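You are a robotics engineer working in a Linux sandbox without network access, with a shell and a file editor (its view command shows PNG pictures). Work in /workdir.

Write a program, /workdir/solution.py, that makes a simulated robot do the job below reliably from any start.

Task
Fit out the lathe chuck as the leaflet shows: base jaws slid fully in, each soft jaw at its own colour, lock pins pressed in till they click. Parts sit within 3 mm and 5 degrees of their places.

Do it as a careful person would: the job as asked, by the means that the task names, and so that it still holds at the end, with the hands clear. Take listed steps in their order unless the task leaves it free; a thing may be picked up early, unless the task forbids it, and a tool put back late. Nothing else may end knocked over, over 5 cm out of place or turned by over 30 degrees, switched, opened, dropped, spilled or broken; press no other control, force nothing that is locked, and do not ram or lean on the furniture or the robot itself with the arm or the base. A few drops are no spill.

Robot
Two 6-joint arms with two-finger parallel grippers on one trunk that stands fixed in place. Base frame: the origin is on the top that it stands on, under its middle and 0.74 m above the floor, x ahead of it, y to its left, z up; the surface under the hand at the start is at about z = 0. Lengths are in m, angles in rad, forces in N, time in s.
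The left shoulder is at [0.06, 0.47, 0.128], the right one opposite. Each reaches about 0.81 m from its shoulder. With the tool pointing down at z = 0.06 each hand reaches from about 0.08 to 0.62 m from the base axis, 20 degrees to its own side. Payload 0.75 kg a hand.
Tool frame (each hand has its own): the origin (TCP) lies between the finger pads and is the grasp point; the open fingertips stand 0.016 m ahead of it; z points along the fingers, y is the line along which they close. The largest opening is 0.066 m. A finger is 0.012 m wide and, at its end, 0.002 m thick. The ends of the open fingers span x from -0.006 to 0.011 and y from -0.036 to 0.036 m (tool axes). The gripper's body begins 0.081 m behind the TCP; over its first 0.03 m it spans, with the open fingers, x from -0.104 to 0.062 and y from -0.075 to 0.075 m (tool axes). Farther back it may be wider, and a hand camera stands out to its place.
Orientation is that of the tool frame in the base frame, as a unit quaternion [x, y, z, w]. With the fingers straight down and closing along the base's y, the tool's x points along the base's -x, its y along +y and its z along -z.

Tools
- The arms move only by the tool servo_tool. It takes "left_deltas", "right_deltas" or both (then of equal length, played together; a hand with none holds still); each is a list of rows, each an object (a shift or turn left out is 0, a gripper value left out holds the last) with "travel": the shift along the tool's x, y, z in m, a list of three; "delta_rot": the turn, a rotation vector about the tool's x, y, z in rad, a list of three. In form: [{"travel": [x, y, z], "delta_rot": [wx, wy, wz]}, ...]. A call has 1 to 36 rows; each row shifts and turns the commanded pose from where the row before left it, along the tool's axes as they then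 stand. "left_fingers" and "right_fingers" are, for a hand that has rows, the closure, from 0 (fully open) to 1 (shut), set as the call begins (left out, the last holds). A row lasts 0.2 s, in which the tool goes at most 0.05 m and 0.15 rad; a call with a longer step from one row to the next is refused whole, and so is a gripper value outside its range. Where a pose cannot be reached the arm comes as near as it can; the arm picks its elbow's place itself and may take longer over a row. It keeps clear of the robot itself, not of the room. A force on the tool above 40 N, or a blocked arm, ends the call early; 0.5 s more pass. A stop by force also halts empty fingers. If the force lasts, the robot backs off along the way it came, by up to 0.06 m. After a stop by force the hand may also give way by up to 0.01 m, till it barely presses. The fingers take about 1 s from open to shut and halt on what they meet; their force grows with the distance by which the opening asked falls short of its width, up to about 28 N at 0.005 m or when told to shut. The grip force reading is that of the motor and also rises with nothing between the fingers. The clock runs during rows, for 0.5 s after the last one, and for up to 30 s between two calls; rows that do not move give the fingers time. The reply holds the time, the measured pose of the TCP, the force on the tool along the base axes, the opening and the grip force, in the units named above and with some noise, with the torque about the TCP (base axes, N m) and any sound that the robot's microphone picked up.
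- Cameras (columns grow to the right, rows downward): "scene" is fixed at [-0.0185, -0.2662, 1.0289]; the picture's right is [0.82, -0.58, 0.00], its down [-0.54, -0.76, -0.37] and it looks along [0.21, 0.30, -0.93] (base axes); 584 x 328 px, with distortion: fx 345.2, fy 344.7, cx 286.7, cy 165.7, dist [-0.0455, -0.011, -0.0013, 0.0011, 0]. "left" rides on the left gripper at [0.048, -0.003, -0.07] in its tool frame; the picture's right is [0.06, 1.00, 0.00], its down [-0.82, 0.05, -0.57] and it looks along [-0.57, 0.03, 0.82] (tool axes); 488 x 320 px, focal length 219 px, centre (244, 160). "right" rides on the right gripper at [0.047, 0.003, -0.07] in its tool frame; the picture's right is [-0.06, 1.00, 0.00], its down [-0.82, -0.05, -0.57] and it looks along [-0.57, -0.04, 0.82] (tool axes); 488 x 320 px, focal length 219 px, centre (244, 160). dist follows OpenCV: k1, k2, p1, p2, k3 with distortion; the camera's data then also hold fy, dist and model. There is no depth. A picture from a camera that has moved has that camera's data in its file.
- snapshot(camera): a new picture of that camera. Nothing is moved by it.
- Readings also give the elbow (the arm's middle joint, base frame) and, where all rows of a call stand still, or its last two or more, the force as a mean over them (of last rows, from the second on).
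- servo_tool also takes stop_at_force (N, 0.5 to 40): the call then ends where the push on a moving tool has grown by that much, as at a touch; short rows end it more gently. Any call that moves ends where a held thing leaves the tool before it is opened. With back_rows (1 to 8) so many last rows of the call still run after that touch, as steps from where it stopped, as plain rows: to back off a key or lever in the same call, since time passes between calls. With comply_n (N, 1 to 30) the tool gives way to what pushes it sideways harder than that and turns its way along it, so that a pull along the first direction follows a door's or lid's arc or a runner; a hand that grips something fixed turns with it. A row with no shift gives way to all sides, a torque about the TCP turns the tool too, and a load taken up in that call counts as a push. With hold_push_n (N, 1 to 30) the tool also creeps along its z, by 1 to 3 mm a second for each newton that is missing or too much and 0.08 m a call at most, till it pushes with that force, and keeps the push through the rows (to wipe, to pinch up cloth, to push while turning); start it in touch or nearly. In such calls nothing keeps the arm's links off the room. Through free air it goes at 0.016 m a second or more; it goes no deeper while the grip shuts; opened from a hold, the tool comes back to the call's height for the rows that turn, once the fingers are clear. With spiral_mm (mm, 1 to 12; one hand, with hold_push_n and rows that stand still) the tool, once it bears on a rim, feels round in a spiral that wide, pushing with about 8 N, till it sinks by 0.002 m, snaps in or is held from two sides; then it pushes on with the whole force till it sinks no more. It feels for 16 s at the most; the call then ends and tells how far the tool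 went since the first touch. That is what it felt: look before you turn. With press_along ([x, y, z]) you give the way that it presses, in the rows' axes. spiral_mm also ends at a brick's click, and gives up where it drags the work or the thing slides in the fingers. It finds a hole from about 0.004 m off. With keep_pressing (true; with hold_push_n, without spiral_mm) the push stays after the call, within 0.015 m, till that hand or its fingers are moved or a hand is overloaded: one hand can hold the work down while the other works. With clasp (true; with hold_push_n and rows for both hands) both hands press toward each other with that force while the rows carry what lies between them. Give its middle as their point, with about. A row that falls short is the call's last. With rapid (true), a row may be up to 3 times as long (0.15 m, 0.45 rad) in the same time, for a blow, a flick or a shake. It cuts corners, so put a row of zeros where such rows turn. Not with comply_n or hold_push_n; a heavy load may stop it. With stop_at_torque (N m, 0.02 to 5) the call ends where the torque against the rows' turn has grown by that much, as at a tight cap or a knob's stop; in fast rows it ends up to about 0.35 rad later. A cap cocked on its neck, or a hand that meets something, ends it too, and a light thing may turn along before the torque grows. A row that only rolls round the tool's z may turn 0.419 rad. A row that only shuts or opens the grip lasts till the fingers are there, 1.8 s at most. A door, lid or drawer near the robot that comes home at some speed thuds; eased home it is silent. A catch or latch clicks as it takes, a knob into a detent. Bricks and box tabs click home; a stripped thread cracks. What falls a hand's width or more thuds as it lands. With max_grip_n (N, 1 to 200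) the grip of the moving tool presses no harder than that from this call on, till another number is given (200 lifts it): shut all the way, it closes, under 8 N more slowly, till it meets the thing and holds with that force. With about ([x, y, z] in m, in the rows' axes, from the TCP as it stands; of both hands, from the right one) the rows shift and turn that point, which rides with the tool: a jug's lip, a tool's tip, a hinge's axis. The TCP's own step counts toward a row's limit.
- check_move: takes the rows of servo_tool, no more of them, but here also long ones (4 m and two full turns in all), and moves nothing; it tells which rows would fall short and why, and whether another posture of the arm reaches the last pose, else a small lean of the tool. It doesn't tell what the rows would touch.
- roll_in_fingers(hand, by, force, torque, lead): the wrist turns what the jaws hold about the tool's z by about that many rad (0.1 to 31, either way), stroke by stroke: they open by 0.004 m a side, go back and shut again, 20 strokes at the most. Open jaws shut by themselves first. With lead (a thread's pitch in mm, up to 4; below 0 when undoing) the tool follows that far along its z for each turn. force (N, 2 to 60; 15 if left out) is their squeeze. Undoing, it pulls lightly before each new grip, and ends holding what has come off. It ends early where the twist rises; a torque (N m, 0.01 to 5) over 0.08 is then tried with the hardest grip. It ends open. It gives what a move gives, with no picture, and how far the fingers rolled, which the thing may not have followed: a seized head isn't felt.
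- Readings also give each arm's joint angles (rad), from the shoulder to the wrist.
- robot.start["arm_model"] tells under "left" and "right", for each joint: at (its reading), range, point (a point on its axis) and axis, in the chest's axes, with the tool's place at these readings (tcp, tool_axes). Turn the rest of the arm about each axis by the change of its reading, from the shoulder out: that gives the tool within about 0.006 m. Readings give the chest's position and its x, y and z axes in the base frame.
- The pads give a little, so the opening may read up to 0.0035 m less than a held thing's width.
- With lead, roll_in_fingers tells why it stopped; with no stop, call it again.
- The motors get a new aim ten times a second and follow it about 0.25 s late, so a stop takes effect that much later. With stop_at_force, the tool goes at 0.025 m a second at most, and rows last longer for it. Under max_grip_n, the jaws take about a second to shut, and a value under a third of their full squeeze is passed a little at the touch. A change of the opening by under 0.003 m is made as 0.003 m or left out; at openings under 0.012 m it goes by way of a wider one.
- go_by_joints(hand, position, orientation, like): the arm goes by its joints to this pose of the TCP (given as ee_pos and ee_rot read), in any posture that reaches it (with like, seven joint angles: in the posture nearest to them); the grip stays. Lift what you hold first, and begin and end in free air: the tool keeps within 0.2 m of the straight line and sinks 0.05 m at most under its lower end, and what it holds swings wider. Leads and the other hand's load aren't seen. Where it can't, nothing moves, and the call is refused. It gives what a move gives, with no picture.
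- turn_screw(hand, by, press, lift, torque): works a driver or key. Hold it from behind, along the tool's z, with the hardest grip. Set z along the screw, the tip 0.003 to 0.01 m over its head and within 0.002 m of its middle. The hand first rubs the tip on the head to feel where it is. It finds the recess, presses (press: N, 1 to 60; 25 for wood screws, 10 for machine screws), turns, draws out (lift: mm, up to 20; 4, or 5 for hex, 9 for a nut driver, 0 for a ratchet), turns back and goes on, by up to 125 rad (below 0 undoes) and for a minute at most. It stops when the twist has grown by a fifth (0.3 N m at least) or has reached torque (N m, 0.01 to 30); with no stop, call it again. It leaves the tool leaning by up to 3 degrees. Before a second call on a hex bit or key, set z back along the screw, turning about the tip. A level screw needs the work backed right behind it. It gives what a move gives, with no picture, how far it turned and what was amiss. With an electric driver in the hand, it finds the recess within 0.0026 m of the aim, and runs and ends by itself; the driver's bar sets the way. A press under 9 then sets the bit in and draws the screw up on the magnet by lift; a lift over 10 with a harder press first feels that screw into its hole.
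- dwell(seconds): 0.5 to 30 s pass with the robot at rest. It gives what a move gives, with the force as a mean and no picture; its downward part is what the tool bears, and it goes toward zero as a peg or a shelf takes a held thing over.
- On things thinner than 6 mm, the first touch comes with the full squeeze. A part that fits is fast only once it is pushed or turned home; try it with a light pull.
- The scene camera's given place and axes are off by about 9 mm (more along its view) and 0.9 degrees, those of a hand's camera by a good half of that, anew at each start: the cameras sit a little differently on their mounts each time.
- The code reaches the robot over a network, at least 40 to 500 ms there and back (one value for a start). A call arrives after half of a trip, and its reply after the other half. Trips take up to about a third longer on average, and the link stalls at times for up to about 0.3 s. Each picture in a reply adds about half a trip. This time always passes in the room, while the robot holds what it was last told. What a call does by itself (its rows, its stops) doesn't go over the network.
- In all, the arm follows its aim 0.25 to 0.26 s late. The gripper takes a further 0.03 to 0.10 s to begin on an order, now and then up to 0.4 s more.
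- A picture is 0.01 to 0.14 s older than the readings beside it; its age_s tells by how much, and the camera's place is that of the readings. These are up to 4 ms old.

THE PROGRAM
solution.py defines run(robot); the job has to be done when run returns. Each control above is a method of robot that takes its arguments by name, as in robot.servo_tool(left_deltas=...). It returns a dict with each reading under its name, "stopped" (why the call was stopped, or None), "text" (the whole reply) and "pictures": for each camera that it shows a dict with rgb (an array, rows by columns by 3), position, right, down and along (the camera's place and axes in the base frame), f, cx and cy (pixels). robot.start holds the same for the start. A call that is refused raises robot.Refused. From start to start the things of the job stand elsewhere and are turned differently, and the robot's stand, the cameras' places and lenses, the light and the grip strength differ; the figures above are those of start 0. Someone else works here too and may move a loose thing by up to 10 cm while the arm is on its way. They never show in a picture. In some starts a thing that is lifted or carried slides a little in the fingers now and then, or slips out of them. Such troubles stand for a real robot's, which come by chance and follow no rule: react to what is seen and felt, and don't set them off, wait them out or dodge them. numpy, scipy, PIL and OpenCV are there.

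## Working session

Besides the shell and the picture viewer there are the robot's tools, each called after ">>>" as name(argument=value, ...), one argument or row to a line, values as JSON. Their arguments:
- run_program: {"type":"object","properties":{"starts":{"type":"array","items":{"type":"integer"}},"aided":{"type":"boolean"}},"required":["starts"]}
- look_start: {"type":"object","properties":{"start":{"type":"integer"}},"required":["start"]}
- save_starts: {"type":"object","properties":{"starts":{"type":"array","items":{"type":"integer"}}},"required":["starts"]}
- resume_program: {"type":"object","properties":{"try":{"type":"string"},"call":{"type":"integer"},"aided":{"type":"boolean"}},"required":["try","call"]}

Start 0 reads:
clock: 0.0
left_ee_pos: [0.2857, 0.039, 0.2602]
left_ee_rot: [0.002, 1.0, 0.008, -0.004]
left_ft_force: [0.1, 0.7, 0.0]
left_ft_torque: [-0.02, 0.02, -0.05]
left_gripper_width: 0.0661
left_gripper_force: 0.1
left_joint angles: [1.087, 0.565, 0.0, 0.628, 0.002, 1.965, 1.084]
left_elbow: [0.158, 0.2827, 0.3501]
right_ee_pos: [0.2878, -0.3039, 0.3479]
right_ee_rot: [-0.001, 1.0, -0.003, -0.004]
right_ft_force: [0.7, -0.6, -0.4]
right_ft_torque: [0.0, 0.02, -0.04]
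right_gripper_width: 0.0661
right_gripper_force: 0.0
right_joint angles: [0.63, -0.175, 0.0, 1.356, 0.002, 1.972, 0.628]
right_elbow: [0.0651, -0.4661, 0.4341]
chest position: [0.0001, -0.0001, 0.1279]
chest axes: [[1.0, 0.0, 0.0], [0.0, 1.0, 0.0], [0.0, 0.0, 1.0]]
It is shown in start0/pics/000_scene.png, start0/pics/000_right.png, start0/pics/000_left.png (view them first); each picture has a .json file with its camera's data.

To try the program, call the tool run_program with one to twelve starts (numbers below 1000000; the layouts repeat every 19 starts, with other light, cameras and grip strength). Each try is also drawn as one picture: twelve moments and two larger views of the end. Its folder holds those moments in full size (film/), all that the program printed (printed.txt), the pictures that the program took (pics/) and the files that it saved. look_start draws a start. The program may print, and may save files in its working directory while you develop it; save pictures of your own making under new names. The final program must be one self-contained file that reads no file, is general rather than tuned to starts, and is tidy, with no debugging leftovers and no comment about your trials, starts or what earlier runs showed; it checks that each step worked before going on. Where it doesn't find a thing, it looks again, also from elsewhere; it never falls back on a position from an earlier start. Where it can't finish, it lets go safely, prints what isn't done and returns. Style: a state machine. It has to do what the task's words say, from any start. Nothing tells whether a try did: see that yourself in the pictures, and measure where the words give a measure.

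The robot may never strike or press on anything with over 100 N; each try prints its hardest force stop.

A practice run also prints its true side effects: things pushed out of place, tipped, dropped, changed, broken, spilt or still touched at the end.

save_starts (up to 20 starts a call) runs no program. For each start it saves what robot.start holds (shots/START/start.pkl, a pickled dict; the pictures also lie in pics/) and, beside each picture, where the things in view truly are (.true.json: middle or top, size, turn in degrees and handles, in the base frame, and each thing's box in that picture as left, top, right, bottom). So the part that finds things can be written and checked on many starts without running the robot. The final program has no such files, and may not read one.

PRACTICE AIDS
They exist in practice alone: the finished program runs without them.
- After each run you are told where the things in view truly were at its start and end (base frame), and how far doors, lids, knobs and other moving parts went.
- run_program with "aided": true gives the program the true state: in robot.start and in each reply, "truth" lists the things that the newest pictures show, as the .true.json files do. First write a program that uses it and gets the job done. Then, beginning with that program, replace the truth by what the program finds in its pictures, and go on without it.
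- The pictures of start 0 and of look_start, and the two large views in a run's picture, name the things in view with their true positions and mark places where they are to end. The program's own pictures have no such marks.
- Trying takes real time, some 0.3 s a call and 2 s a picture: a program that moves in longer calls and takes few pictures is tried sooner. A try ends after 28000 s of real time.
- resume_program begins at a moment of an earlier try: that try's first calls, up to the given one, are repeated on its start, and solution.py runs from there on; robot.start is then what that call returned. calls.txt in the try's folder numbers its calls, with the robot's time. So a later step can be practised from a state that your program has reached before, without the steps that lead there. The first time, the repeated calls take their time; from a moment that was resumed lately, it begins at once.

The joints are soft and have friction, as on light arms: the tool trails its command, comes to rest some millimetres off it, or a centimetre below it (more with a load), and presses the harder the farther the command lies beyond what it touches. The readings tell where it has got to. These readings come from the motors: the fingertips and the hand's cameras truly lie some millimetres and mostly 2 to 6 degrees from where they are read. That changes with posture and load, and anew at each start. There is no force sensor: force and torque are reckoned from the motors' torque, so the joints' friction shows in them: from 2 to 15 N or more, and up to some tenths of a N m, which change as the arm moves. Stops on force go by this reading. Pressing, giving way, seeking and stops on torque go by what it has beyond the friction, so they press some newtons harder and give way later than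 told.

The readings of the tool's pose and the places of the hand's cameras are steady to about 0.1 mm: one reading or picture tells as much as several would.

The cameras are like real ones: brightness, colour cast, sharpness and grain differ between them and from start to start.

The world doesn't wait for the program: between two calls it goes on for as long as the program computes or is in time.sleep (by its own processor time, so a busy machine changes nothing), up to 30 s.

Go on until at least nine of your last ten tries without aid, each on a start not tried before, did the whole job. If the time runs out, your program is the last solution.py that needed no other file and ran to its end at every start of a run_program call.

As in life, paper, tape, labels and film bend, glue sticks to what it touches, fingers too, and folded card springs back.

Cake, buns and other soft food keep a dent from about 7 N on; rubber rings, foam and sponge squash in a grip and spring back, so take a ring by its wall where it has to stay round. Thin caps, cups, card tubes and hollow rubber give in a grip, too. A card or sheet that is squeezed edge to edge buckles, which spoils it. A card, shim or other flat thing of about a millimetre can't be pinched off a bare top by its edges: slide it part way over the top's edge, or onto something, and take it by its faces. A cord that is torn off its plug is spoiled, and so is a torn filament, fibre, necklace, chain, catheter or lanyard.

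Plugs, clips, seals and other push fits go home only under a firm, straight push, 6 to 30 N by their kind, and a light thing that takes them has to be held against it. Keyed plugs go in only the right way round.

```bash
cd /workdir; ls -laR . | head -50; cat start0/pics/*.json; nproc; free -g; python3 -c "import cv2, numpy, scipy; print(cv2.__version__, numpy.__version__, scipy.__version__)"; pip list 2>/dev/null
```

```text
.:
total 16
drwxr-xr-x  4 agent agent 4096 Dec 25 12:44 .
drwxr-xr-x 22 root  root  4096 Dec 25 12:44 ..
drwxr-xr-x  2 agent agent 4096 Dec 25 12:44 pics
drwxr-xr-x  3 agent agent 4096 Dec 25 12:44 start0

./pics:
total 8
drwxr-xr-x 2 agent agent 4096 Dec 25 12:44 .
drwxr-xr-x 4 agent agent 4096 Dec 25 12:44 ..

./start0:
total 12
drwxr-xr-x 3 agent agent 4096 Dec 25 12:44 .
drwxr-xr-x 4 agent agent 4096 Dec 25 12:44 ..
drwxr-xr-x 2 agent agent 4096 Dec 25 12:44 pics

./start0/pics:
total 740
drwxr-xr-x 2 agent agent   4096 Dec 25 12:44 .
drwxr-xr-x 3 agent agent   4096 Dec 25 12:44 ..
-rw-r--r-- 1 agent agent    196 Jan  1  1970 000_left.json
-rw-r--r-- 1 agent agent 222399 Jan  1  1970 000_left.png
-rw-r--r-- 1 agent agent    200 Jan  1  1970 000_right.json
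-rw-r--r-- 1 agent agent 219293 Jan  1  1970 000_right.png
-rw-r--r-- 1 agent agent    278 Jan  1  1970 000_scene.json
-rw-r--r-- 1 agent agent 290729 Jan  1  1970 000_scene.png
{"position": [0.2385, 0.0363, 0.3304], "right": [-0.0556, 0.9983, 0.017], "down": [0.823, 0.0362, 0.5669], "along": [0.5654, 0.0455, -0.8236], "f": 218.9, "cx": 244.0, "cy": 160.0, "age_s": 0.097}{"position": [0.2407, -0.3007, 0.4175], "right": [0.0586, 0.9983, -0.0053], "down": [0.8225, -0.0453, 0.567], "along": [0.5658, -0.0376, -0.8237], "f": 218.9, "cx": 244.0, "cy": 160.0, "age_s": 0.106}{"position": [-0.0185, -0.2662, 1.0289], "right": [0.8169, -0.5767, 0.0], "down": [-0.5352, -0.7581, -0.3728], "along": [0.215, 0.3045, -0.9279], "f": 345.2, "cx": 286.7, "cy": 165.7, "fy": 344.7, "dist": [-0.0455, -0.011, -0.0013, 0.0011, 0], "model": "radial", "age_s": 0.119}2
               total        used        free      shared  buff/cache   available
Mem:               3           0           3           0           0           3
Swap:              0           0           0
4.12.0 2.3.5 1.16.1
```

View /workdir/start0/pics/000_scene.png

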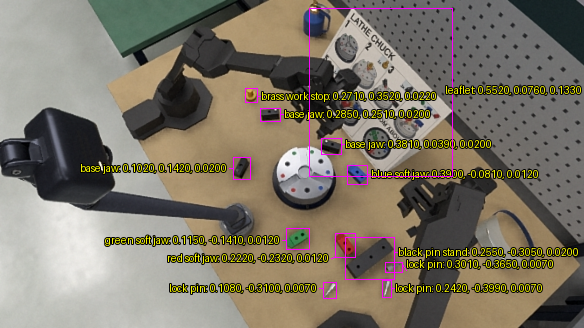

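View /workdir/start0/pics/000_right.png

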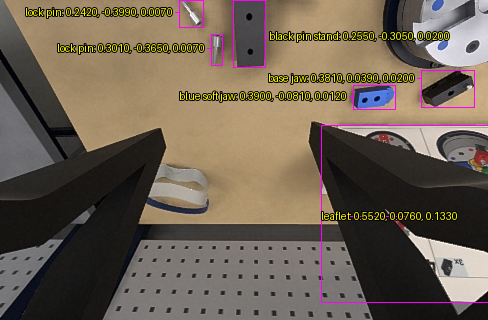

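View /workdir/start0/pics/000_left.png

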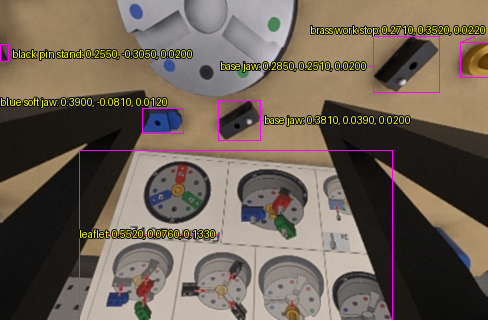

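>>> save_starts(
  starts=[0,1,2,3,4,5,6,7,8,9,10,11,12,13,14,15,16,17,18],
)

```text
shots/0: start.pkl, pics/000_scene.true.json, pics/000_right.true.json, pics/000_left.true.json
shots/1: start.pkl, pics/000_scene.true.json, pics/000_right.true.json, pics/000_left.true.json
shots/2: start.pkl, pics/000_scene.true.json, pics/000_right.true.json, pics/000_left.true.json
shots/3: start.pkl, pics/000_scene.true.json, pics/000_right.true.json, pics/000_left.true.json
shots/4: start.pkl, pics/000_scene.true.json, pics/000_right.true.json, pics/000_left.true.json
shots/5: start.pkl, pics/000_scene.true.json, pics/000_right.true.json, pics/000_left.true.json
shots/6: start.pkl, pics/000_scene.true.json, pics/000_right.true.json, pics/000_left.true.json
shots/7: start.pkl, pics/000_scene.true.json, pics/000_right.true.json, pics/000_left.true.json
shots/8: start.pkl, pics/000_scene.true.json, pics/000_right.true.json, pics/000_left.true.json
shots/9: start.pkl, pics/000_scene.true.json, pics/000_right.true.json, pics/000_left.true.json
shots/10: start.pkl, pics/000_scene.true.json, pics/000_right.true.json, pics/000_left.true.json
shots/11: start.pkl, pics/000_scene.true.json, pics/000_right.true.json, pics/000_left.true.json
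shots/12: start.pkl, pics/000_scene.true.json, pics/000_right.true.json, pics/000_left.true.json
shots/13: start.pkl, pics/000_scene.true.json, pics/000_right.true.json, pics/000_left.true.json
shots/14: start.pkl, pics/000_scene.true.json, pics/000_right.true.json, pics/000_left.true.json
shots/15: start.pkl, pics/000_scene.true.json, pics/000_right.true.json, pics/000_left.true.json
shots/16: start.pkl, pics/000_scene.true.json, pics/000_right.true.json, pics/000_left.true.json
shots/17: start.pkl, pics/000_scene.true.json, pics/000_right.true.json, pics/000_left.true.json
shots/18: start.pkl, pics/000_scene.true.json, pics/000_right.true.json, pics/000_left.true.json
```

>>> look_start(
  start=1,
)

```text
clock: 0.0
left_ee_pos: [0.3445, 0.0753, 0.238]
left_ee_rot: [0.002, 1.0, 0.007, -0.004]
left_ft_force: [0.1, 0.9, -0.7]
left_ft_torque: [-0.02, -0.01, 0.01]
left_gripper_width: 0.066
left_gripper_force: 0.2
left_joint angles: [0.946, 0.518, 0.0, 0.787, 0.0, 1.852, 0.941]
left_elbow: [0.177, 0.308, 0.3592]
right_ee_pos: [0.3954, -0.3405, 0.2398]
right_ee_rot: [-0.002, 1.0, -0.003, -0.005]
right_ft_force: [0.3, -0.7, 0.7]
right_ft_torque: [0.03, 0.02, 0.01]
right_gripper_width: 0.066
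right_gripper_force: 0.1
right_joint angles: [0.37, 0.007, 0.0, 1.524, -0.003, 1.623, 0.367]
right_elbow: [0.1182, -0.4479, 0.428]
chest position: [-0.0001, -0.0001, 0.1279]
chest axes: [[1.0, 0.0004, 0.0], [-0.0004, 1.0, 0.0], [0.0, 0.0, 1.0]]
pictures: runs/002_start1/pics/000_scene.png, runs/002_start1/pics/000_right.png, runs/002_start1/pics/000_left.png
```

```bash
cd /workdir; ls -R shots/0; cat shots/0/pics/000_scene.true.json; echo; cat shots/0/pics/000_left.true.json; python3 -c "
import pickle
d=pickle.load(open('shots/0/start.pkl','rb'))
for k,v in d.items():
    if k!='pictures': print(k, v)
for k,v in d['pictures'].items(): print(k, {a:b for a,b in v.items() if a!='rgb'})
"
```

```text
shots/0:
pics
start.pkl

shots/0/pics:
000_left.json
000_left.png
000_left.true.json
000_right.json
000_right.png
000_right.true.json
000_scene.json
000_scene.png
000_scene.true.json
{"time_s": 0.0, "things": [{"name": "brass work stop", "centre": [0.271, 0.352, 0.022], "size": [0.039, 0.039, 0.044], "yaw": -129.0, "tilt": 0, "foot_top_z": [0.0, 0.044], "box": [245, 88, 257, 102]}, {"name": "base jaw", "centre": [0.102, 0.142, 0.02], "size": [0.06, 0.031, 0.04], "yaw": -148.0, "tilt": 0, "foot_top_z": [0.0, 0.04], "box": [233, 157, 250, 179]}, {"name": "red soft jaw", "centre": [0.222, -0.232, 0.012], "size": [0.064, 0.03, 0.024], "yaw": -92.0, "tilt": 0, "foot_top_z": [0.0, 0.024], "box": [335, 233, 355, 257]}, {"name": "base jaw", "centre": [0.285, 0.251, 0.02], "size": [0.06, 0.031, 0.04], "yaw": -29.0, "tilt": 0, "foot_top_z": [0.0, 0.04], "box": [260, 108, 280, 121]}, {"name": "blue soft jaw", "centre": [0.39, -0.081, 0.012], "size": [0.064, 0.03, 0.024], "yaw": -85.0, "tilt": 0, "foot_top_z": [0.0, 0.024], "box": [347, 165, 367, 184]}, {"name": "base jaw", "centre": [0.381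, 0.039, 0.02], "size": [0.06, 0.031, 0.04], "yaw": 127.0, "tilt": 0, "foot_top_z": [0.0, 0.04], "box": [321, 138, 341, 154]}, {"name": "green soft jaw", "centre": [0.115, -0.141, 0.012], "size": [0.064, 0.03, 0.024], "yaw": -3.0, "tilt": 0, "foot_top_z": [0.0, 0.024], "box": [286, 228, 309, 249]}, {"name": "lock pin", "centre": [0.108, -0.31, 0.007], "size": [0.016, 0.016, 0.047], "yaw": -164.0, "tilt": 82, "foot_top_z": [-0.004, 0.018], "box": [323, 282, 336, 298]}, {"name": "lock pin", "centre": [0.242, -0.399, 0.007], "size": [0.016, 0.016, 0.047], "yaw": 159.0, "tilt": 83, "foot_top_z": [-0.006, 0.019], "box": [382, 280, 391, 297]}, {"name": "lock pin", "centre": [0.301, -0.365, 0.007], "size": [0.016, 0.016, 0.047], "yaw": -71.0, "tilt": 83, "foot_top_z": [-0.006, 0.019], "box": [385, 262, 402, 272]}, {"name": "leaflet", "centre": [0.552, 0.076, 0.133], "size": [0.42, 0.193, 0.265], "yaw": -91.0, "tilt": 0, "foot_top_z": [0.0, 0.265], "box": [309, 8, 452, 176]}, {"name": "black pin stand", "centre": [0.255, -0.305, 0.02], "size": [0.044, 0.136, 0.039], "yaw": -90.0, "tilt": 0, "foot_top_z": [0.0, 0.039], "box": [345, 237, 394, 279]}]}
{"time_s": 0.0, "things": [{"name": "brass work stop", "centre": [0.271, 0.352, 0.022], "size": [0.039, 0.039, 0.044], "yaw": -129.0, "tilt": 0, "foot_top_z": [0.0, 0.044], "box": [460, 42, 488, 77]}, {"name": "base jaw", "centre": [0.102, 0.142, 0.02], "size": [0.06, 0.031, 0.04], "yaw": -148.0, "tilt": 0, "foot_top_z": [0.0, 0.04]}, {"name": "red soft jaw", "centre": [0.222, -0.232, 0.012], "size": [0.064, 0.03, 0.024], "yaw": -92.0, "tilt": 0, "foot_top_z": [0.0, 0.024]}, {"name": "base jaw", "centre": [0.285, 0.251, 0.02], "size": [0.06, 0.031, 0.04], "yaw": -29.0, "tilt": 0, "foot_top_z": [0.0, 0.04], "box": [373, 36, 439, 92]},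 {"name": "blue soft jaw", "centre": [0.39, -0.081, 0.012], "size": [0.064, 0.03, 0.024], "yaw": -85.0, "tilt": 0, "foot_top_z": [0.0, 0.024], "box": [142, 108, 183, 133]}, {"name": "base jaw", "centre": [0.381, 0.039, 0.02], "size": [0.06, 0.031, 0.04], "yaw": 127.0, "tilt": 0, "foot_top_z": [0.0, 0.04], "box": [218, 100, 260, 140]}, {"name": "green soft jaw", "centre": [0.115, -0.141, 0.012], "size": [0.064, 0.03, 0.024], "yaw": -3.0, "tilt": 0, "foot_top_z": [0.0, 0.024]}, {"name": "lock pin", "centre": [0.108, -0.31, 0.007], "size": [0.016, 0.016, 0.047], "yaw": -164.0, "tilt": 82, "foot_top_z": [-0.004, 0.018]}, {"name": "lock pin", "centre": [0.242, -0.399, 0.007], "size": [0.016, 0.016, 0.047], "yaw": 159.0, "tilt": 83, "foot_top_z": [-0.006, 0.019]}, {"name": "lock pin", "centre": [0.301, -0.365, 0.007], "size": [0.016, 0.016, 0.047], "yaw": -71.0, "tilt": 83, "foot_top_z": [-0.006, 0.019]}, {"name": "leaflet", "centre": [0.552, 0.076, 0.133], "size": [0.42, 0.193, 0.265], "yaw": -91.0, "tilt": 0, "foot_top_z": [0.0, 0.265], "box": [79, 150, 392, 320]}, {"name": "black pin stand", "centre": [0.255, -0.305, 0.02], "size": [0.044, 0.136, 0.039], "yaw": -90.0, "tilt": 0, "foot_top_z": [0.0, 0.039], "box": [0, 44, 8, 61]}]}stopped None
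text clock: 0.0
left_ee_pos: [0.2857, 0.039, 0.2602]
left_ee_rot: [0.002, 1.0, 0.008, -0.004]
left_ft_force: [0.1, 0.7, 0.0]
left_ft_torque: [-0.02, 0.02, -0.05]
left_gripper_width: 0.0661
left_gripper_force: 0.1
left_joint angles: [1.087, 0.565, 0.0, 0.628, 0.002, 1.965, 1.084]
left_elbow: [0.158, 0.2827, 0.3501]
right_ee_pos: [0.2878, -0.3039, 0.3479]
right_ee_rot: [-0.001, 1.0, -0.003, -0.004]
right_ft_force: [0.7, -0.6, -0.4]
right_ft_torque: [0.0, 0.02, -0.04]
right_gripper_width: 0.0661
right_gripper_force: 0.0
right_joint angles: [0.63, -0.175, 0.0, 1.356, 0.002, 1.972, 0.628]
right_elbow: [0.0651, -0.4661, 0.4341]
chest position: [0.0001, -0.0001, 0.1279]
chest axes: [[1.0, 0.0, 0.0], [0.0, 1.0, 0.0], [0.0, 0.0, 1.0]]
clock 0.0
left_ee_pos [0.2857, 0.039, 0.2602]
left_ee_rot [0.002, 1.0, 0.008, -0.004]
left_ft_force [0.1, 0.7, 0.0]
left_ft_torque [-0.02, 0.02, -0.05]
left_gripper_width 0.0661
left_gripper_force 0.1
left_joint angles [1.087, 0.565, 0.0, 0.628, 0.002, 1.965, 1.084]
left_elbow [0.158, 0.2827, 0.3501]
right_ee_pos [0.2878, -0.3039, 0.3479]
right_ee_rot [-0.001, 1.0, -0.003, -0.004]
right_ft_force [0.7, -0.6, -0.4]
right_ft_torque [0.0, 0.02, -0.04]
right_gripper_width 0.0661
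right_gripper_force 0.0
right_joint angles [0.63, -0.175, 0.0, 1.356, 0.002, 1.972, 0.628]
right_elbow [0.0651, -0.4661, 0.4341]
chest position [0.0001, -0.0001, 0.1279]
chest axes [[1.0, 0.0, 0.0], [0.0, 1.0, 0.0], [0.0, 0.0, 1.0]]
arm_model {'left': {'at': [1.08786, 0.56496, 0.0, 0.62919, 0.00192, 1.96524, 1.08333], 'range': [[-3.05433, 3.05433], [-1.81514, 1.22173], [0.0, 0.0], [0.03491, 3.10669], [-3.05433, 3.05433], [-1.8326, 2.19911], [-3.05433, 3.05433]], 'point': [[0.06, 0.47, -0.048], [0.06, 0.47, 0.0], [0.06, 0.47, 0.0], [0.1579, 0.2832, 0.2215], [0.2443, 0.1185, 0.2951], [0.2875, 0.0361, 0.3319], [0.2865, 0.0377, 0.2271]], 'axis': [[0.0, 0.0, -1.0], [0.8856, 0.4644, 0.0], [0.0, 0.0, 0.0], [0.8856, 0.4644, 0.0], [-0.4318, 0.8236, -0.3678], [0.886, 0.4638, -0.0017], [0.0098, -0.015, 0.9998]], 'slides': [False, False, False, False, False, False, False], 'tcp': [0.2856, 0.0391, 0.1321], 'tool_axes': [[-1.0, 0.0043, 0.0091], [0.0044, 0.9999, 0.015], [-0.009, 0.015, -0.9998]]}, 'right': {'at': [0.62971, -0.17471, 0.0, 1.35595, 0.00105, 1.9717, 0.62832], 'range': [[-3.05433, 3.05433], [-1.81514, 1.22173], [0.0, 0.0], [0.03491, 3.10669], [-3.05433, 3.05433], [-1.8326, 2.19911], [-3.05433, 3.05433]], 'point': [[0.06, -0.47, -0.048], [0.06, -0.47, 0.0], [0.06, -0.47, 0.0], [0.0653, -0.4662, 0.3058], [0.2148, -0.3572, 0.3818], [0.2895, -0.3027, 0.4197], [0.2885, -0.3033, 0.315]], 'axis': [[0.0, 0.0, 1.0], [-0.589, 0.8082, 0.0], [0.0, 0.0, 0.0], [-0.589, 0.8082, 0.0], [0.7476, 0.5448, 0.3797], [-0.5893, 0.8079, 0.001], [-0.0098, -0.006, -0.9999]], 'slides': [False, False, False, False, False, False, False], 'tcp': [0.2877, -0.3039, 0.22], 'tool_axes': [[-1.0, -0.0011, 0.009], [-0.0011, 1.0, -0.006], [-0.009, -0.006, -0.9999]]}}
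scene {'position': array([-0.0185, -0.2662,  1.0289]), 'right': array([ 0.8169, -0.5767,  0.    ]), 'down': array([-0.5352, -0.7581, -0.3728]), 'along': array([ 0.215 ,  0.3045, -0.9279]), 'f': 345.2, 'cx': 286.7, 'cy': 165.7, 'fy': 344.7, 'dist': array([-0.0455, -0.011 , -0.0013,  0.0011,  0.    ]), 'model': 'radial', 'age_s': 0.119}
right {'position': array([ 0.2407, -0.3007,  0.4175]), 'right': array([ 0.0586,  0.9983, -0.0053]), 'down': array([ 0.8225, -0.0453,  0.567 ]), 'along': array([ 0.5658, -0.0376, -0.8237]), 'f': 218.9, 'cx': 244.0, 'cy': 160.0, 'age_s': 0.106}
left {'position': array([0.2385, 0.0363, 0.3304]), 'right': array([-0.0556,  0.9983,  0.017 ]), 'down': array([0.823 , 0.0362, 0.5669]), 'along': array([ 0.5654,  0.0455, -0.8236]), 'f': 218.9, 'cx': 244.0, 'cy': 160.0, 'age_s': 0.097}
```

View /workdir/runs/002_start1/pics/000_scene.png

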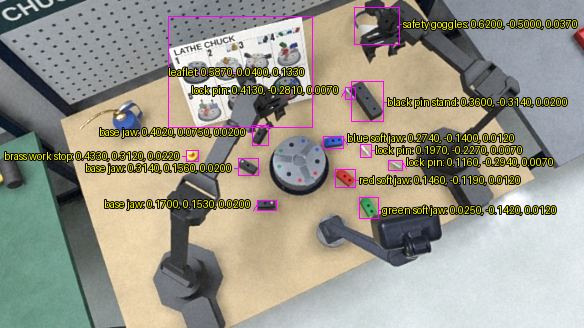

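```bash
cd /workdir; mkdir -p dev view; cat > dev/mont.py <<'E'
import pickle, numpy as np, cv2, json
ims=[]
for s in range(19):
    d=pickle.load(open(f'shots/{s}/start.pkl','rb'))
    p=d['pictures']['scene']
    im=p['rgb'][:,:,::-1].copy()
    print(s, im.shape, p['position'], p['f'], d['left_ee_pos'], d['right_ee_pos'], d['pictures']['left']['rgb'].shape, d['pictures']['left']['f'])
    cv2.putText(im,str(s),(5,20),0,0.7,(0,0,255),2)
    ims.append(cv2.resize(im,(584,328)))
ims+= [np.zeros_like(ims[0])]*5
for k in range(3):
    a=ims[k*9:k*9+9]
    while len(a)<9: a.append(np.zeros_like(ims[0]))
    cv2.imwrite(f'view/m{k}.png',np.vstack([np.hstack(a[i*3:i*3+3]) for i in range(3)]))
for s in range(19):
    t=json.load(open(f'shots/{s}/pics/000_scene.true.json'))
    print(s)
    for o in t['things']: print('   ',o['name'],o['centre'],o['size'],o['yaw'],o['tilt'])
E
python3 dev/mont.py
```

```text
0 (328, 584, 3) [-0.0185 -0.2662  1.0289] 345.2 [0.2857, 0.039, 0.2602] [0.2878, -0.3039, 0.3479] (320, 488, 3) 218.9
1 (328, 584, 3) [-0.1686  0.2135  1.3833] 430.6 [0.3445, 0.0753, 0.238] [0.3954, -0.3405, 0.2398] (320, 488, 3) 218.9
2 (328, 584, 3) [-0.0284  0.0027  1.0808] 414.7 [0.3249, 0.1369, 0.2389] [0.3062, -0.1752, 0.2682] (320, 488, 3) 218.9
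3 (328, 584, 3) [-0.0494 -0.0909  1.0081] 391.8 [0.3479, 0.0573, 0.2382] [0.3118, -0.2788, 0.336] (320, 488, 3) 218.9
4 (328, 584, 3) [-0.0875 -0.1519  1.0299] 308.5 [0.2878, 0.0077, 0.2375] [0.3891, -0.3747, 0.2401] (320, 488, 3) 218.9
5 (328, 584, 3) [-0.1188  0.2672  1.0573] 427.7 [0.3947, 0.4706, 0.2034] [0.2583, -0.3626, 0.3699] (320, 488, 3) 218.9
6 (328, 584, 3) [-0.1024 -0.0556  0.9618] 395.6 [0.3456, 0.0709, 0.2378] [0.3552, -0.2187, 0.2397] (320, 488, 3) 218.9
7 (328, 584, 3) [-0.0952 -0.1542  1.0742] 389.6 [0.2875, 0.028, 0.237] [0.2704, -0.2277, 0.3309] (320, 488, 3) 218.9
8 (328, 584, 3) [ 0.0397 -0.0771  1.0586] 332.5 [0.3499, 0.0458, 0.2388] [0.3512, -0.2738, 0.2726] (320, 488, 3) 218.9
9 (328, 584, 3) [-0.1009 -0.2276  1.0967] 279.6 [0.3967, 0.4694, 0.3013] [0.3686, -0.4496, 0.3066] (320, 488, 3) 218.9
10 (328, 584, 3) [ 0.1004 -0.1516  1.0637] 420.5 [0.3228, 0.1425, 0.2387] [0.3191, -0.15, 0.2395] (320, 488, 3) 218.9
11 (328, 584, 3) [-0.0624 -0.0844  1.3666] 430.6 [0.2881, 0.0187, 0.2377] [0.3448, -0.2357, 0.24] (320, 488, 3) 218.9
12 (328, 584, 3) [-0.02    0.0407  1.0599] 287.9 [0.3473, 0.0607, 0.2376] [0.2996, -0.1865, 0.2799] (320, 488, 3) 218.9
13 (328, 584, 3) [-0.0782 -0.0787  1.109 ] 354.9 [0.3292, 0.2574, 0.2394] [0.3957, -0.4701, 0.2039] (320, 488, 3) 218.9
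14 (328, 584, 3) [-0.0051  0.0251  1.1294] 326.6 [0.3447, 0.0722, 0.2376] [0.3532, -0.2225, 0.2396] (320, 488, 3) 218.9
15 (328, 584, 3) [-0.0105  0.0993  1.135 ] 349.4 [0.3004, 0.4698, 0.3246] [0.2676, -0.3218, 0.337] (320, 488, 3) 218.9
16 (328, 584, 3) [-0.2353  0.0251  1.2889] 430.6 [0.339, 0.0967, 0.2607] [0.3009, -0.1834, 0.2393] (320, 488, 3) 218.9
17 (328, 584, 3) [-0.2668 -0.0206  1.2866] 430.6 [0.329, 0.1266, 0.2388] [0.318, -0.1532, 0.2792] (320, 488, 3) 218.9
18 (328, 584, 3) [-0.0929  0.1243  0.9903] 351.2 [0.3468, 0.0631, 0.2373] [0.3848, -0.3562, 0.2775] (320, 488, 3) 218.9
0
    brass work stop [0.271, 0.352, 0.022] [0.039, 0.039, 0.044] -129.0 0
    base jaw [0.102, 0.142, 0.02] [0.06, 0.031, 0.04] -148.0 0
    red soft jaw [0.222, -0.232, 0.012] [0.064, 0.03, 0.024] -92.0 0
    base jaw [0.285, 0.251, 0.02] [0.06, 0.031, 0.04] -29.0 0
    blue soft jaw [0.39, -0.081, 0.012] [0.064, 0.03, 0.024] -85.0 0
    base jaw [0.381, 0.039, 0.02] [0.06, 0.031, 0.04] 127.0 0
    green soft jaw [0.115, -0.141, 0.012] [0.064, 0.03, 0.024] -3.0 0
    lock pin [0.108, -0.31, 0.007] [0.016, 0.016, 0.047] -164.0 82
    lock pin [0.242, -0.399, 0.007] [0.016, 0.016, 0.047] 159.0 83
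    lock pin [0.301, -0.365, 0.007] [0.016, 0.016, 0.047] -71.0 83
    leaflet [0.552, 0.076, 0.133] [0.42, 0.193, 0.265] -91.0 0
    black pin stand [0.255, -0.305, 0.02] [0.044, 0.136, 0.039] -90.0 0
1
    brass work stop [0.433, 0.312, 0.022] [0.039, 0.039, 0.044] 58.0 0
    base jaw [0.17, 0.153, 0.02] [0.06, 0.031, 0.04] -113.0 0
    red soft jaw [0.146, -0.119, 0.012] [0.064, 0.03, 0.024] -157.0 0
    base jaw [0.314, 0.156, 0.02] [0.06, 0.031, 0.04] 35.0 0
    blue soft jaw [0.274, -0.14, 0.012] [0.064, 0.03, 0.024] -108.0 0
    base jaw [0.402, 0.075, 0.02] [0.06, 0.031, 0.04] -53.0 0
    green soft jaw [0.025, -0.142, 0.012] [0.064, 0.03, 0.024] -178.0 0
    lock pin [0.116, -0.294, 0.007] [0.016, 0.016, 0.047] 27.0 82
    lock pin [0.197, -0.227, 0.007] [0.016, 0.016, 0.047] -166.0 82
    lock pin [0.413, -0.281, 0.007] [0.016, 0.016, 0.047] -113.0 83
    black pin stand [0.36, -0.314, 0.02] [0.044, 0.136, 0.039] -85.0 0
    leaflet [0.587, 0.04, 0.133] [0.42, 0.193, 0.265] -99.0 0
    safety goggles [0.62, -0.5, 0.037] [0.164, 0.159, 0.076] -102.0 1
2
    brass work stop [0.264, 0.446, 0.022] [0.039, 0.039, 0.044] -5.0 0
    base jaw [0.134, 0.228, 0.02] [0.06, 0.031, 0.04] -52.0 0
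    red soft jaw [0.296, -0.091, 0.012] [0.064, 0.03, 0.024] 47.0 0
    base jaw [0.299, 0.27, 0.02] [0.06, 0.031, 0.04] -4.0 0
    blue soft jaw [0.429, -0.202, 0.012] [0.064, 0.03, 0.024] -165.0 0
    base jaw [0.366, 0.202, 0.02] [0.06, 0.031, 0.04] 20.0 0
    green soft jaw [0.137, -0.035, 0.012] [0.064, 0.03, 0.024] -33.0 0
    lock pin [0.214, -0.255, 0.007] [0.016, 0.016, 0.047] -55.0 82
    lock pin [0.283, -0.215, 0.007] [0.016, 0.016, 0.047] -135.0 83
    lock pin [0.411, -0.28, 0.007] [0.016, 0.016, 0.047] 136.0 83
    black pin stand [0.305, -0.255, 0.02] [0.044, 0.136, 0.039] -90.0 0
    leaflet [0.6, 0.155, 0.133] [0.42, 0.193, 0.265] -95.0 0
3
    brass work stop [0.221, 0.381, 0.022] [0.039, 0.039, 0.044] -52.0 0
    base jaw [0.074, 0.115, 0.02] [0.06, 0.031, 0.04] -157.0 0
    red soft jaw [0.267, -0.209, 0.012] [0.064, 0.03, 0.024] -77.0 0
    base jaw [0.095, 0.237, 0.02] [0.06, 0.031, 0.04] 84.0 0
    blue soft jaw [0.36, -0.133, 0.012] [0.064, 0.03, 0.024] -62.0 0
    base jaw [0.385, 0.276, 0.02] [0.06, 0.031, 0.04] 157.0 0
    green soft jaw [0.114, -0.117, 0.012] [0.064, 0.03, 0.024] 141.0 0
    lock pin [0.156, -0.26, 0.007] [0.016, 0.016, 0.047] 112.0 82
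    lock pin [0.207, -0.241, 0.007] [0.016, 0.016, 0.047] 41.0 83
    lock pin [0.275, -0.27, 0.007] [0.016, 0.016, 0.047] -131.0 83
    leaflet [0.531, -0.062, 0.133] [0.42, 0.193, 0.265] -99.0 0
    black pin stand [0.255, -0.305, 0.02] [0.044, 0.136, 0.039] -90.0 0
4
    brass work stop [0.321, 0.254, 0.022] [0.039, 0.039, 0.044] 13.0 0
    base jaw [0.032, 0.235, 0.02] [0.06, 0.031, 0.04] 100.0 0
    red soft jaw [0.282, -0.104, 0.012] [0.064, 0.03, 0.024] 83.0 0
    base jaw [0.133, 0.208, 0.02] [0.06, 0.031, 0.04] -131.0 0
    blue soft jaw [0.323, -0.185, 0.012] [0.064, 0.03, 0.024] -36.0 0
    base jaw [0.232, 0.274, 0.02] [0.06, 0.031, 0.04] -49.0 0
    green soft jaw [0.027, -0.128, 0.012] [0.064, 0.03, 0.024] 139.0 0
    lock pin [0.146, -0.312, 0.007] [0.016, 0.016, 0.047] -69.0 82
    lock pin [0.225, -0.34, 0.007] [0.016, 0.016, 0.047] -114.0 83
    lock pin [0.317, -0.296, 0.007] [0.016, 0.016, 0.047] -57.0 83
    safety goggles [0.57, -0.45, 0.037] [0.164, 0.159, 0.076] -102.0 1
    leaflet [0.524, -0.024, 0.133] [0.42, 0.193, 0.265] -75.0 0
    black pin stand [0.205, -0.255, 0.02] [0.044, 0.136, 0.039] -90.0 0
5
    brass work stop [0.317, 0.255, 0.022] [0.039, 0.039, 0.044] -29.0 0
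    base jaw [0.193, 0.178, 0.02] [0.06, 0.031, 0.04] 146.0 0
    red soft jaw [0.268, -0.204, 0.012] [0.064, 0.03, 0.024] -53.0 0
    base jaw [0.343, 0.113, 0.02] [0.06, 0.031, 0.04] -43.0 0
    blue soft jaw [0.428, -0.294, 0.012] [0.064, 0.03, 0.024] 78.0 0
    base jaw [0.397, 0.248, 0.02] [0.06, 0.031, 0.04] 145.0 0
    green soft jaw [0.063, -0.171, 0.012] [0.064, 0.03, 0.024] -99.0 0
    lock pin [0.176, -0.305, 0.007] [0.016, 0.016, 0.047] 112.0 82
    lock pin [0.238, -0.388, 0.032] [0.016, 0.016, 0.047] -78.0 0
    lock pin [0.311, -0.354, 0.007] [0.016, 0.016, 0.047] -126.0 83
    oil can [0.67, 0.451, 0.093] [0.186, 0.078, 0.186] -70.0 0
    black pin stand [0.238, -0.388, 0.02] [0.044, 0.136, 0.039] -78.0 0
6
    brass work stop [0.376, 0.285, 0.022] [0.039, 0.039, 0.044] 144.0 0
    base jaw [0.148, 0.133, 0.02] [0.06, 0.031, 0.04] -106.0 0
    red soft jaw [0.35, -0.087, 0.012] [0.064, 0.03, 0.024] -98.0 0
    base jaw [0.298, 0.235, 0.02] [0.06, 0.031, 0.04] -134.0 0
    blue soft jaw [0.382, -0.222, 0.012] [0.064, 0.03, 0.024] -3.0 0
    base jaw [0.406, 0.162, 0.02] [0.06, 0.031, 0.04] 72.0 0
    green soft jaw [0.192, -0.049, 0.012] [0.064, 0.03, 0.024] 146.0 0
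    lock pin [0.217, -0.304, 0.007] [0.016, 0.016, 0.047] 149.0 82
    lock pin [0.202, -0.236, 0.032] [0.016, 0.016, 0.047] -92.0 0
    lock pin [0.409, -0.27, 0.007] [0.016, 0.016, 0.047] 67.0 83
    black pin stand [0.202, -0.236, 0.02] [0.044, 0.136, 0.039] -92.0 0
    leaflet [0.599, 0.004, 0.133] [0.42, 0.193, 0.265] -87.0 0
    safety goggles [0.67, -0.45, 0.037] [0.164, 0.159, 0.076] -102.0 1
7
    brass work stop [0.103, 0.32, 0.022] [0.039, 0.039, 0.044] 37.0 0
    base jaw [0.058, 0.134, 0.02] [0.06, 0.031, 0.04] 37.0 0
    red soft jaw [0.196, -0.19, 0.012] [0.064, 0.03, 0.024] 15.0 0
    base jaw [0.193, 0.264, 0.02] [0.06, 0.031, 0.04] 141.0 0
    blue soft jaw [0.319, -0.096, 0.012] [0.064, 0.03, 0.024] 96.0 0
    base jaw [0.287, 0.268, 0.02] [0.06, 0.031, 0.04] 32.0 0
    green soft jaw [0.169, -0.09, 0.012] [0.064, 0.03, 0.024] 173.0 0
    lock pin [0.17, -0.311, 0.007] [0.016, 0.016, 0.047] 26.0 82
    lock pin [0.206, -0.347, 0.007] [0.016, 0.016, 0.047] 111.0 83
    lock pin [0.33, -0.254, 0.007] [0.016, 0.016, 0.047] -92.0 83
    leaflet [0.543, 0.059, 0.133] [0.42, 0.193, 0.265] -107.0 0
    black pin stand [0.205, -0.255, 0.02] [0.044, 0.136, 0.039] -90.0 0
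8
    brass work stop [0.203, 0.293, 0.022] [0.039, 0.039, 0.044] -64.0 0
    base jaw [0.083, 0.102, 0.02] [0.06, 0.031, 0.04] -100.0 0
    red soft jaw [0.209, -0.224, 0.012] [0.064, 0.03, 0.024] -156.0 0
    base jaw [0.296, 0.211, 0.02] [0.06, 0.031, 0.04] 100.0 0
    blue soft jaw [0.411, -0.191, 0.012] [0.064, 0.03, 0.024] -169.0 0
    base jaw [0.397, 0.113, 0.02] [0.06, 0.031, 0.04] 124.0 0
    green soft jaw [0.336, -0.18, 0.012] [0.064, 0.03, 0.024] -92.0 0
    lock pin [0.226, -0.356, 0.007] [0.016, 0.016, 0.047] 112.0 82
    lock pin [0.273, -0.338, 0.007] [0.016, 0.016, 0.047] -135.0 83
    lock pin [0.413, -0.337, 0.007] [0.016, 0.016, 0.047] 66.0 83
    black pin stand [0.305, -0.305, 0.02] [0.044, 0.136, 0.039] -90.0 0
    leaflet [0.626, 0.018, 0.133] [0.42, 0.193, 0.265] -94.0 0
    safety goggles [0.67, -0.5, 0.037] [0.164, 0.159, 0.076] -102.0 1
9
    brass work stop [0.203, 0.341, 0.022] [0.039, 0.039, 0.044] -113.0 0
    base jaw [0.086, 0.076, 0.02] [0.06, 0.031, 0.04] -72.0 0
    red soft jaw [0.14, -0.133, 0.012] [0.064, 0.03, 0.024] 98.0 0
    base jaw [0.281, 0.144, 0.02] [0.06, 0.031, 0.04] 73.0 0
    blue soft jaw [0.248, -0.166, 0.012] [0.064, 0.03, 0.024] 169.0 0
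    base jaw [0.351, 0.172, 0.02] [0.06, 0.031, 0.04] 107.0 0
    green soft jaw [0.022, -0.206, 0.012] [0.064, 0.03, 0.024] 169.0 0
    lock pin [0.104, -0.341, 0.007] [0.016, 0.016, 0.047] 149.0 82
    lock pin [0.326, -0.255, 0.007] [0.016, 0.016, 0.047] -19.0 83
    oil can [0.62, 0.501, 0.093] [0.186, 0.078, 0.186] -70.0 0
    safety goggles [0.62, -0.5, 0.037] [0.164, 0.159, 0.076] -102.0 1
    black pin stand [0.174, -0.317, 0.02] [0.044, 0.136, 0.039] -96.0 0
10
    brass work stop [0.115, 0.247, 0.022] [0.039, 0.039, 0.044] 168.0 0
    base jaw [0.193, 0.159, 0.02] [0.06, 0.031, 0.04] -49.0 0
    red soft jaw [0.34, -0.104, 0.012] [0.064, 0.03, 0.024] 83.0 0
    base jaw [0.308, 0.219, 0.02] [0.06, 0.031, 0.04] 15.0 0
    blue soft jaw [0.428, -0.039, 0.012] [0.064, 0.03, 0.024] 85.0 0
    base jaw [0.319, 0.323, 0.02] [0.06, 0.031, 0.04] -85.0 0
    green soft jaw [0.083, -0.071, 0.012] [0.064, 0.03, 0.024] 15.0 0
    lock pin [0.158, -0.239, 0.007] [0.016, 0.016, 0.047] 32.0 82
    lock pin [0.319, -0.203, 0.007] [0.016, 0.016, 0.047] -56.0 83
    lock pin [0.444, -0.246, 0.007] [0.016, 0.016, 0.047] -117.0 83
    black pin stand [0.227, -0.264, 0.02] [0.044, 0.136, 0.039] -89.0 0
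    leaflet [0.62, 0.048, 0.133] [0.42, 0.193, 0.265] -88.0 0
11
    brass work stop [0.285, 0.316, 0.022] [0.039, 0.039, 0.044] -14.0 0
    base jaw [0.076, 0.281, 0.02] [0.06, 0.031, 0.04] 138.0 0
    red soft jaw [0.26, -0.228, 0.012] [0.064, 0.03, 0.024] -124.0 0
    base jaw [0.201, 0.238, 0.02] [0.06, 0.031, 0.04] -89.0 0
    blue soft jaw [0.373, -0.125, 0.012] [0.064, 0.03, 0.024] -156.0 0
    base jaw [0.444, 0.099, 0.02] [0.06, 0.031, 0.04] 39.0 0
    green soft jaw [0.131, -0.107, 0.012] [0.064, 0.03, 0.024] -11.0 0
    lock pin [0.206, -0.259, 0.007] [0.016, 0.016, 0.047] 7.0 82
    lock pin [0.299, -0.342, 0.007] [0.016, 0.016, 0.047] -123.0 83
    lock pin [0.428, -0.216, 0.007] [0.016, 0.016, 0.047] -92.0 83
    black pin stand [0.26, -0.3, 0.02] [0.044, 0.136, 0.039] -96.0 0
    leaflet [0.606, -0.069, 0.133] [0.42, 0.193, 0.265] -85.0 0
    safety goggles [0.67, -0.45, 0.037] [0.164, 0.159, 0.076] -102.0 1
12
    brass work stop [0.449, 0.348, 0.022] [0.039, 0.039, 0.044] -67.0 0
    base jaw [0.115, 0.147, 0.02] [0.06, 0.031, 0.04] -48.0 0
    red soft jaw [0.292, -0.176, 0.012] [0.064, 0.03, 0.024] -40.0 0
    base jaw [0.24, 0.197, 0.02] [0.06, 0.031, 0.04] -64.0 0
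    blue soft jaw [0.437, -0.178, 0.012] [0.064, 0.03, 0.024] -53.0 0
    base jaw [0.432, 0.115, 0.02] [0.06, 0.031, 0.04] -38.0 0
    green soft jaw [0.098, -0.14, 0.012] [0.064, 0.03, 0.024] 170.0 0
    lock pin [0.201, -0.286, 0.007] [0.016, 0.016, 0.047] -130.0 82
    lock pin [0.341, -0.311, 0.007] [0.016, 0.016, 0.047] -76.0 83
    lock pin [0.4, -0.283, 0.007] [0.016, 0.016, 0.047] 134.0 83
    black pin stand [0.305, -0.255, 0.02] [0.044, 0.136, 0.039] -90.0 0
    leaflet [0.605, 0.021, 0.133] [0.42, 0.193, 0.265] -84.0 0
13
    brass work stop [0.342, 0.354, 0.022] [0.039, 0.039, 0.044] 26.0 0
    base jaw [0.033, 0.266, 0.02] [0.06, 0.031, 0.04] 47.0 0
    red soft jaw [0.064, 0.083, 0.012] [0.064, 0.03, 0.024] -93.0 0
    base jaw [0.155, 0.335, 0.02] [0.06, 0.031, 0.04] -62.0 0
    blue soft jaw [0.331, 0.048, 0.012] [0.064, 0.03, 0.024] 21.0 0
    base jaw [0.322, 0.243, 0.02] [0.06, 0.031, 0.04] 114.0 0
    green soft jaw [0.065, -0.074, 0.012] [0.064, 0.03, 0.024] 166.0 0
    lock pin [0.143, -0.193, 0.007] [0.016, 0.016, 0.047] 91.0 82
    lock pin [0.253, -0.112, 0.007] [0.016, 0.016, 0.047] -133.0 83
    lock pin [0.331, -0.105, 0.007] [0.016, 0.016, 0.047] 28.0 83
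    safety goggles [0.57, -0.35, 0.037] [0.164, 0.159, 0.076] -102.0 1
    leaflet [0.535, 0.133, 0.133] [0.42, 0.193, 0.265] -97.0 0
    black pin stand [0.221, -0.202, 0.02] [0.044, 0.136, 0.039] -94.0 0
14
    brass work stop [0.049, 0.252, 0.022] [0.039, 0.039, 0.044] 88.0 0
    base jaw [0.132, 0.151, 0.02] [0.06, 0.031, 0.04] -156.0 0
    red soft jaw [0.333, -0.118, 0.012] [0.064, 0.03, 0.024] -55.0 0
    base jaw [0.337, 0.263, 0.02] [0.06, 0.031, 0.04] 16.0 0
    blue soft jaw [0.419, -0.059, 0.012] [0.064, 0.03, 0.024] -80.0 0
    base jaw [0.436, 0.088, 0.02] [0.06, 0.031, 0.04] 90.0 0
    green soft jaw [0.195, -0.145, 0.012] [0.064, 0.03, 0.024] -115.0 0
    lock pin [0.272, -0.337, 0.007] [0.016, 0.016, 0.047] -125.0 82
    lock pin [0.358, -0.187, 0.007] [0.016, 0.016, 0.047] 67.0 83
    lock pin [0.451, -0.266, 0.007] [0.016, 0.016, 0.047] -4.0 82
    black pin stand [0.338, -0.243, 0.02] [0.044, 0.136, 0.039] -81.0 0
    leaflet [0.62, 0.134, 0.133] [0.42, 0.193, 0.265] -94.0 0
    safety goggles [0.67, -0.45, 0.037] [0.164, 0.159, 0.076] -102.0 1
15
    brass work stop [0.156, 0.234, 0.022] [0.039, 0.039, 0.044] 177.0 0
    base jaw [0.103, 0.003, 0.02] [0.06, 0.031, 0.04] 25.0 0
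    red soft jaw [0.237, -0.19, 0.012] [0.064, 0.03, 0.024] 46.0 0
    base jaw [0.276, 0.138, 0.02] [0.06, 0.031, 0.04] -116.0 0
    blue soft jaw [0.338, -0.193, 0.012] [0.064, 0.03, 0.024] -138.0 0
    base jaw [0.37, 0.232, 0.02] [0.06, 0.031, 0.04] -97.0 0
    green soft jaw [0.12, -0.192, 0.012] [0.064, 0.03, 0.024] 30.0 0
    lock pin [0.258, -0.407, 0.007] [0.016, 0.016, 0.047] 119.0 82
    lock pin [0.3, -0.281, 0.007] [0.016, 0.016, 0.047] 151.0 83
    lock pin [0.461, -0.375, 0.007] [0.016, 0.016, 0.047] -126.0 82
    black pin stand [0.4, -0.324, 0.02] [0.044, 0.136, 0.039] -122.0 0
16
    brass work stop [0.452, 0.232, 0.022] [0.039, 0.039, 0.044] 79.0 0
    base jaw [0.176, 0.31, 0.02] [0.06, 0.031, 0.04] -165.0 0
    red soft jaw [0.439, -0.061, 0.012] [0.064, 0.03, 0.024] -165.0 0
    base jaw [0.344, 0.163, 0.02] [0.06, 0.031, 0.04] 46.0 0
    blue soft jaw [0.368, -0.157, 0.012] [0.064, 0.03, 0.024] 19.0 0
    base jaw [0.317, 0.314, 0.02] [0.06, 0.031, 0.04] 107.0 0
    green soft jaw [0.172, -0.073, 0.012] [0.064, 0.03, 0.024] 100.0 0
    lock pin [0.178, -0.299, 0.007] [0.016, 0.016, 0.047] 101.0 82
    lock pin [0.312, -0.25, 0.007] [0.016, 0.016, 0.047] 67.0 82
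    lock pin [0.349, -0.356, 0.032] [0.016, 0.016, 0.047] -96.0 0
    black pin stand [0.304, -0.351, 0.02] [0.044, 0.136, 0.039] -96.0 0
    leaflet [0.623, 0.079, 0.133] [0.42, 0.193, 0.265] -82.0 0
17
    brass work stop [0.283, 0.338, 0.022] [0.039, 0.039, 0.044] 102.0 0
    base jaw [0.122, 0.168, 0.02] [0.06, 0.031, 0.04] 12.0 0
    red soft jaw [0.321, -0.128, 0.012] [0.064, 0.03, 0.024] -78.0 0
    base jaw [0.442, 0.307, 0.02] [0.06, 0.031, 0.04] 127.0 0
    blue soft jaw [0.378, -0.056, 0.012] [0.064, 0.03, 0.024] 9.0 0
    base jaw [0.446, 0.156, 0.02] [0.06, 0.031, 0.04] -43.0 0
    green soft jaw [0.139, -0.048, 0.012] [0.064, 0.03, 0.024] -9.0 0
    lock pin [0.281, -0.281, 0.007] [0.016, 0.016, 0.047] -78.0 82
    lock pin [0.202, -0.175, 0.007] [0.016, 0.016, 0.047] -121.0 83
    lock pin [0.416, -0.125, 0.007] [0.016, 0.016, 0.047] 33.0 83
    black pin stand [0.163, -0.209, 0.02] [0.044, 0.136, 0.039] -105.0 0
    leaflet [0.623, 0.076, 0.133] [0.42, 0.193, 0.265] -88.0 0
18
    brass work stop [0.224, 0.272, 0.022] [0.039, 0.039, 0.044] -4.0 0
    base jaw [0.198, 0.196, 0.02] [0.06, 0.031, 0.04] -177.0 0
    red soft jaw [0.233, -0.128, 0.012] [0.064, 0.03, 0.024] -96.0 0
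    base jaw [0.311, 0.266, 0.02] [0.06, 0.031, 0.04] -77.0 0
    blue soft jaw [0.362, -0.159, 0.012] [0.064, 0.03, 0.024] 92.0 0
    base jaw [0.39, 0.196, 0.02] [0.06, 0.031, 0.04] -167.0 0
    green soft jaw [0.116, -0.158, 0.012] [0.064, 0.03, 0.024] -13.0 0
    lock pin [0.178, -0.285, 0.007] [0.016, 0.016, 0.047] 102.0 82
    lock pin [0.312, -0.35, 0.007] [0.016, 0.016, 0.047] -125.0 83
    lock pin [0.381, -0.224, 0.007] [0.016, 0.016, 0.047] 92.0 83
    leaflet [0.553, -0.047, 0.133] [0.42, 0.193, 0.265] -85.0 0
    black pin stand [0.254, -0.263, 0.02] [0.044, 0.136, 0.039] -82.0 0
    safety goggles [0.62, -0.45, 0.037] [0.164, 0.159, 0.076] -102.0 1
```

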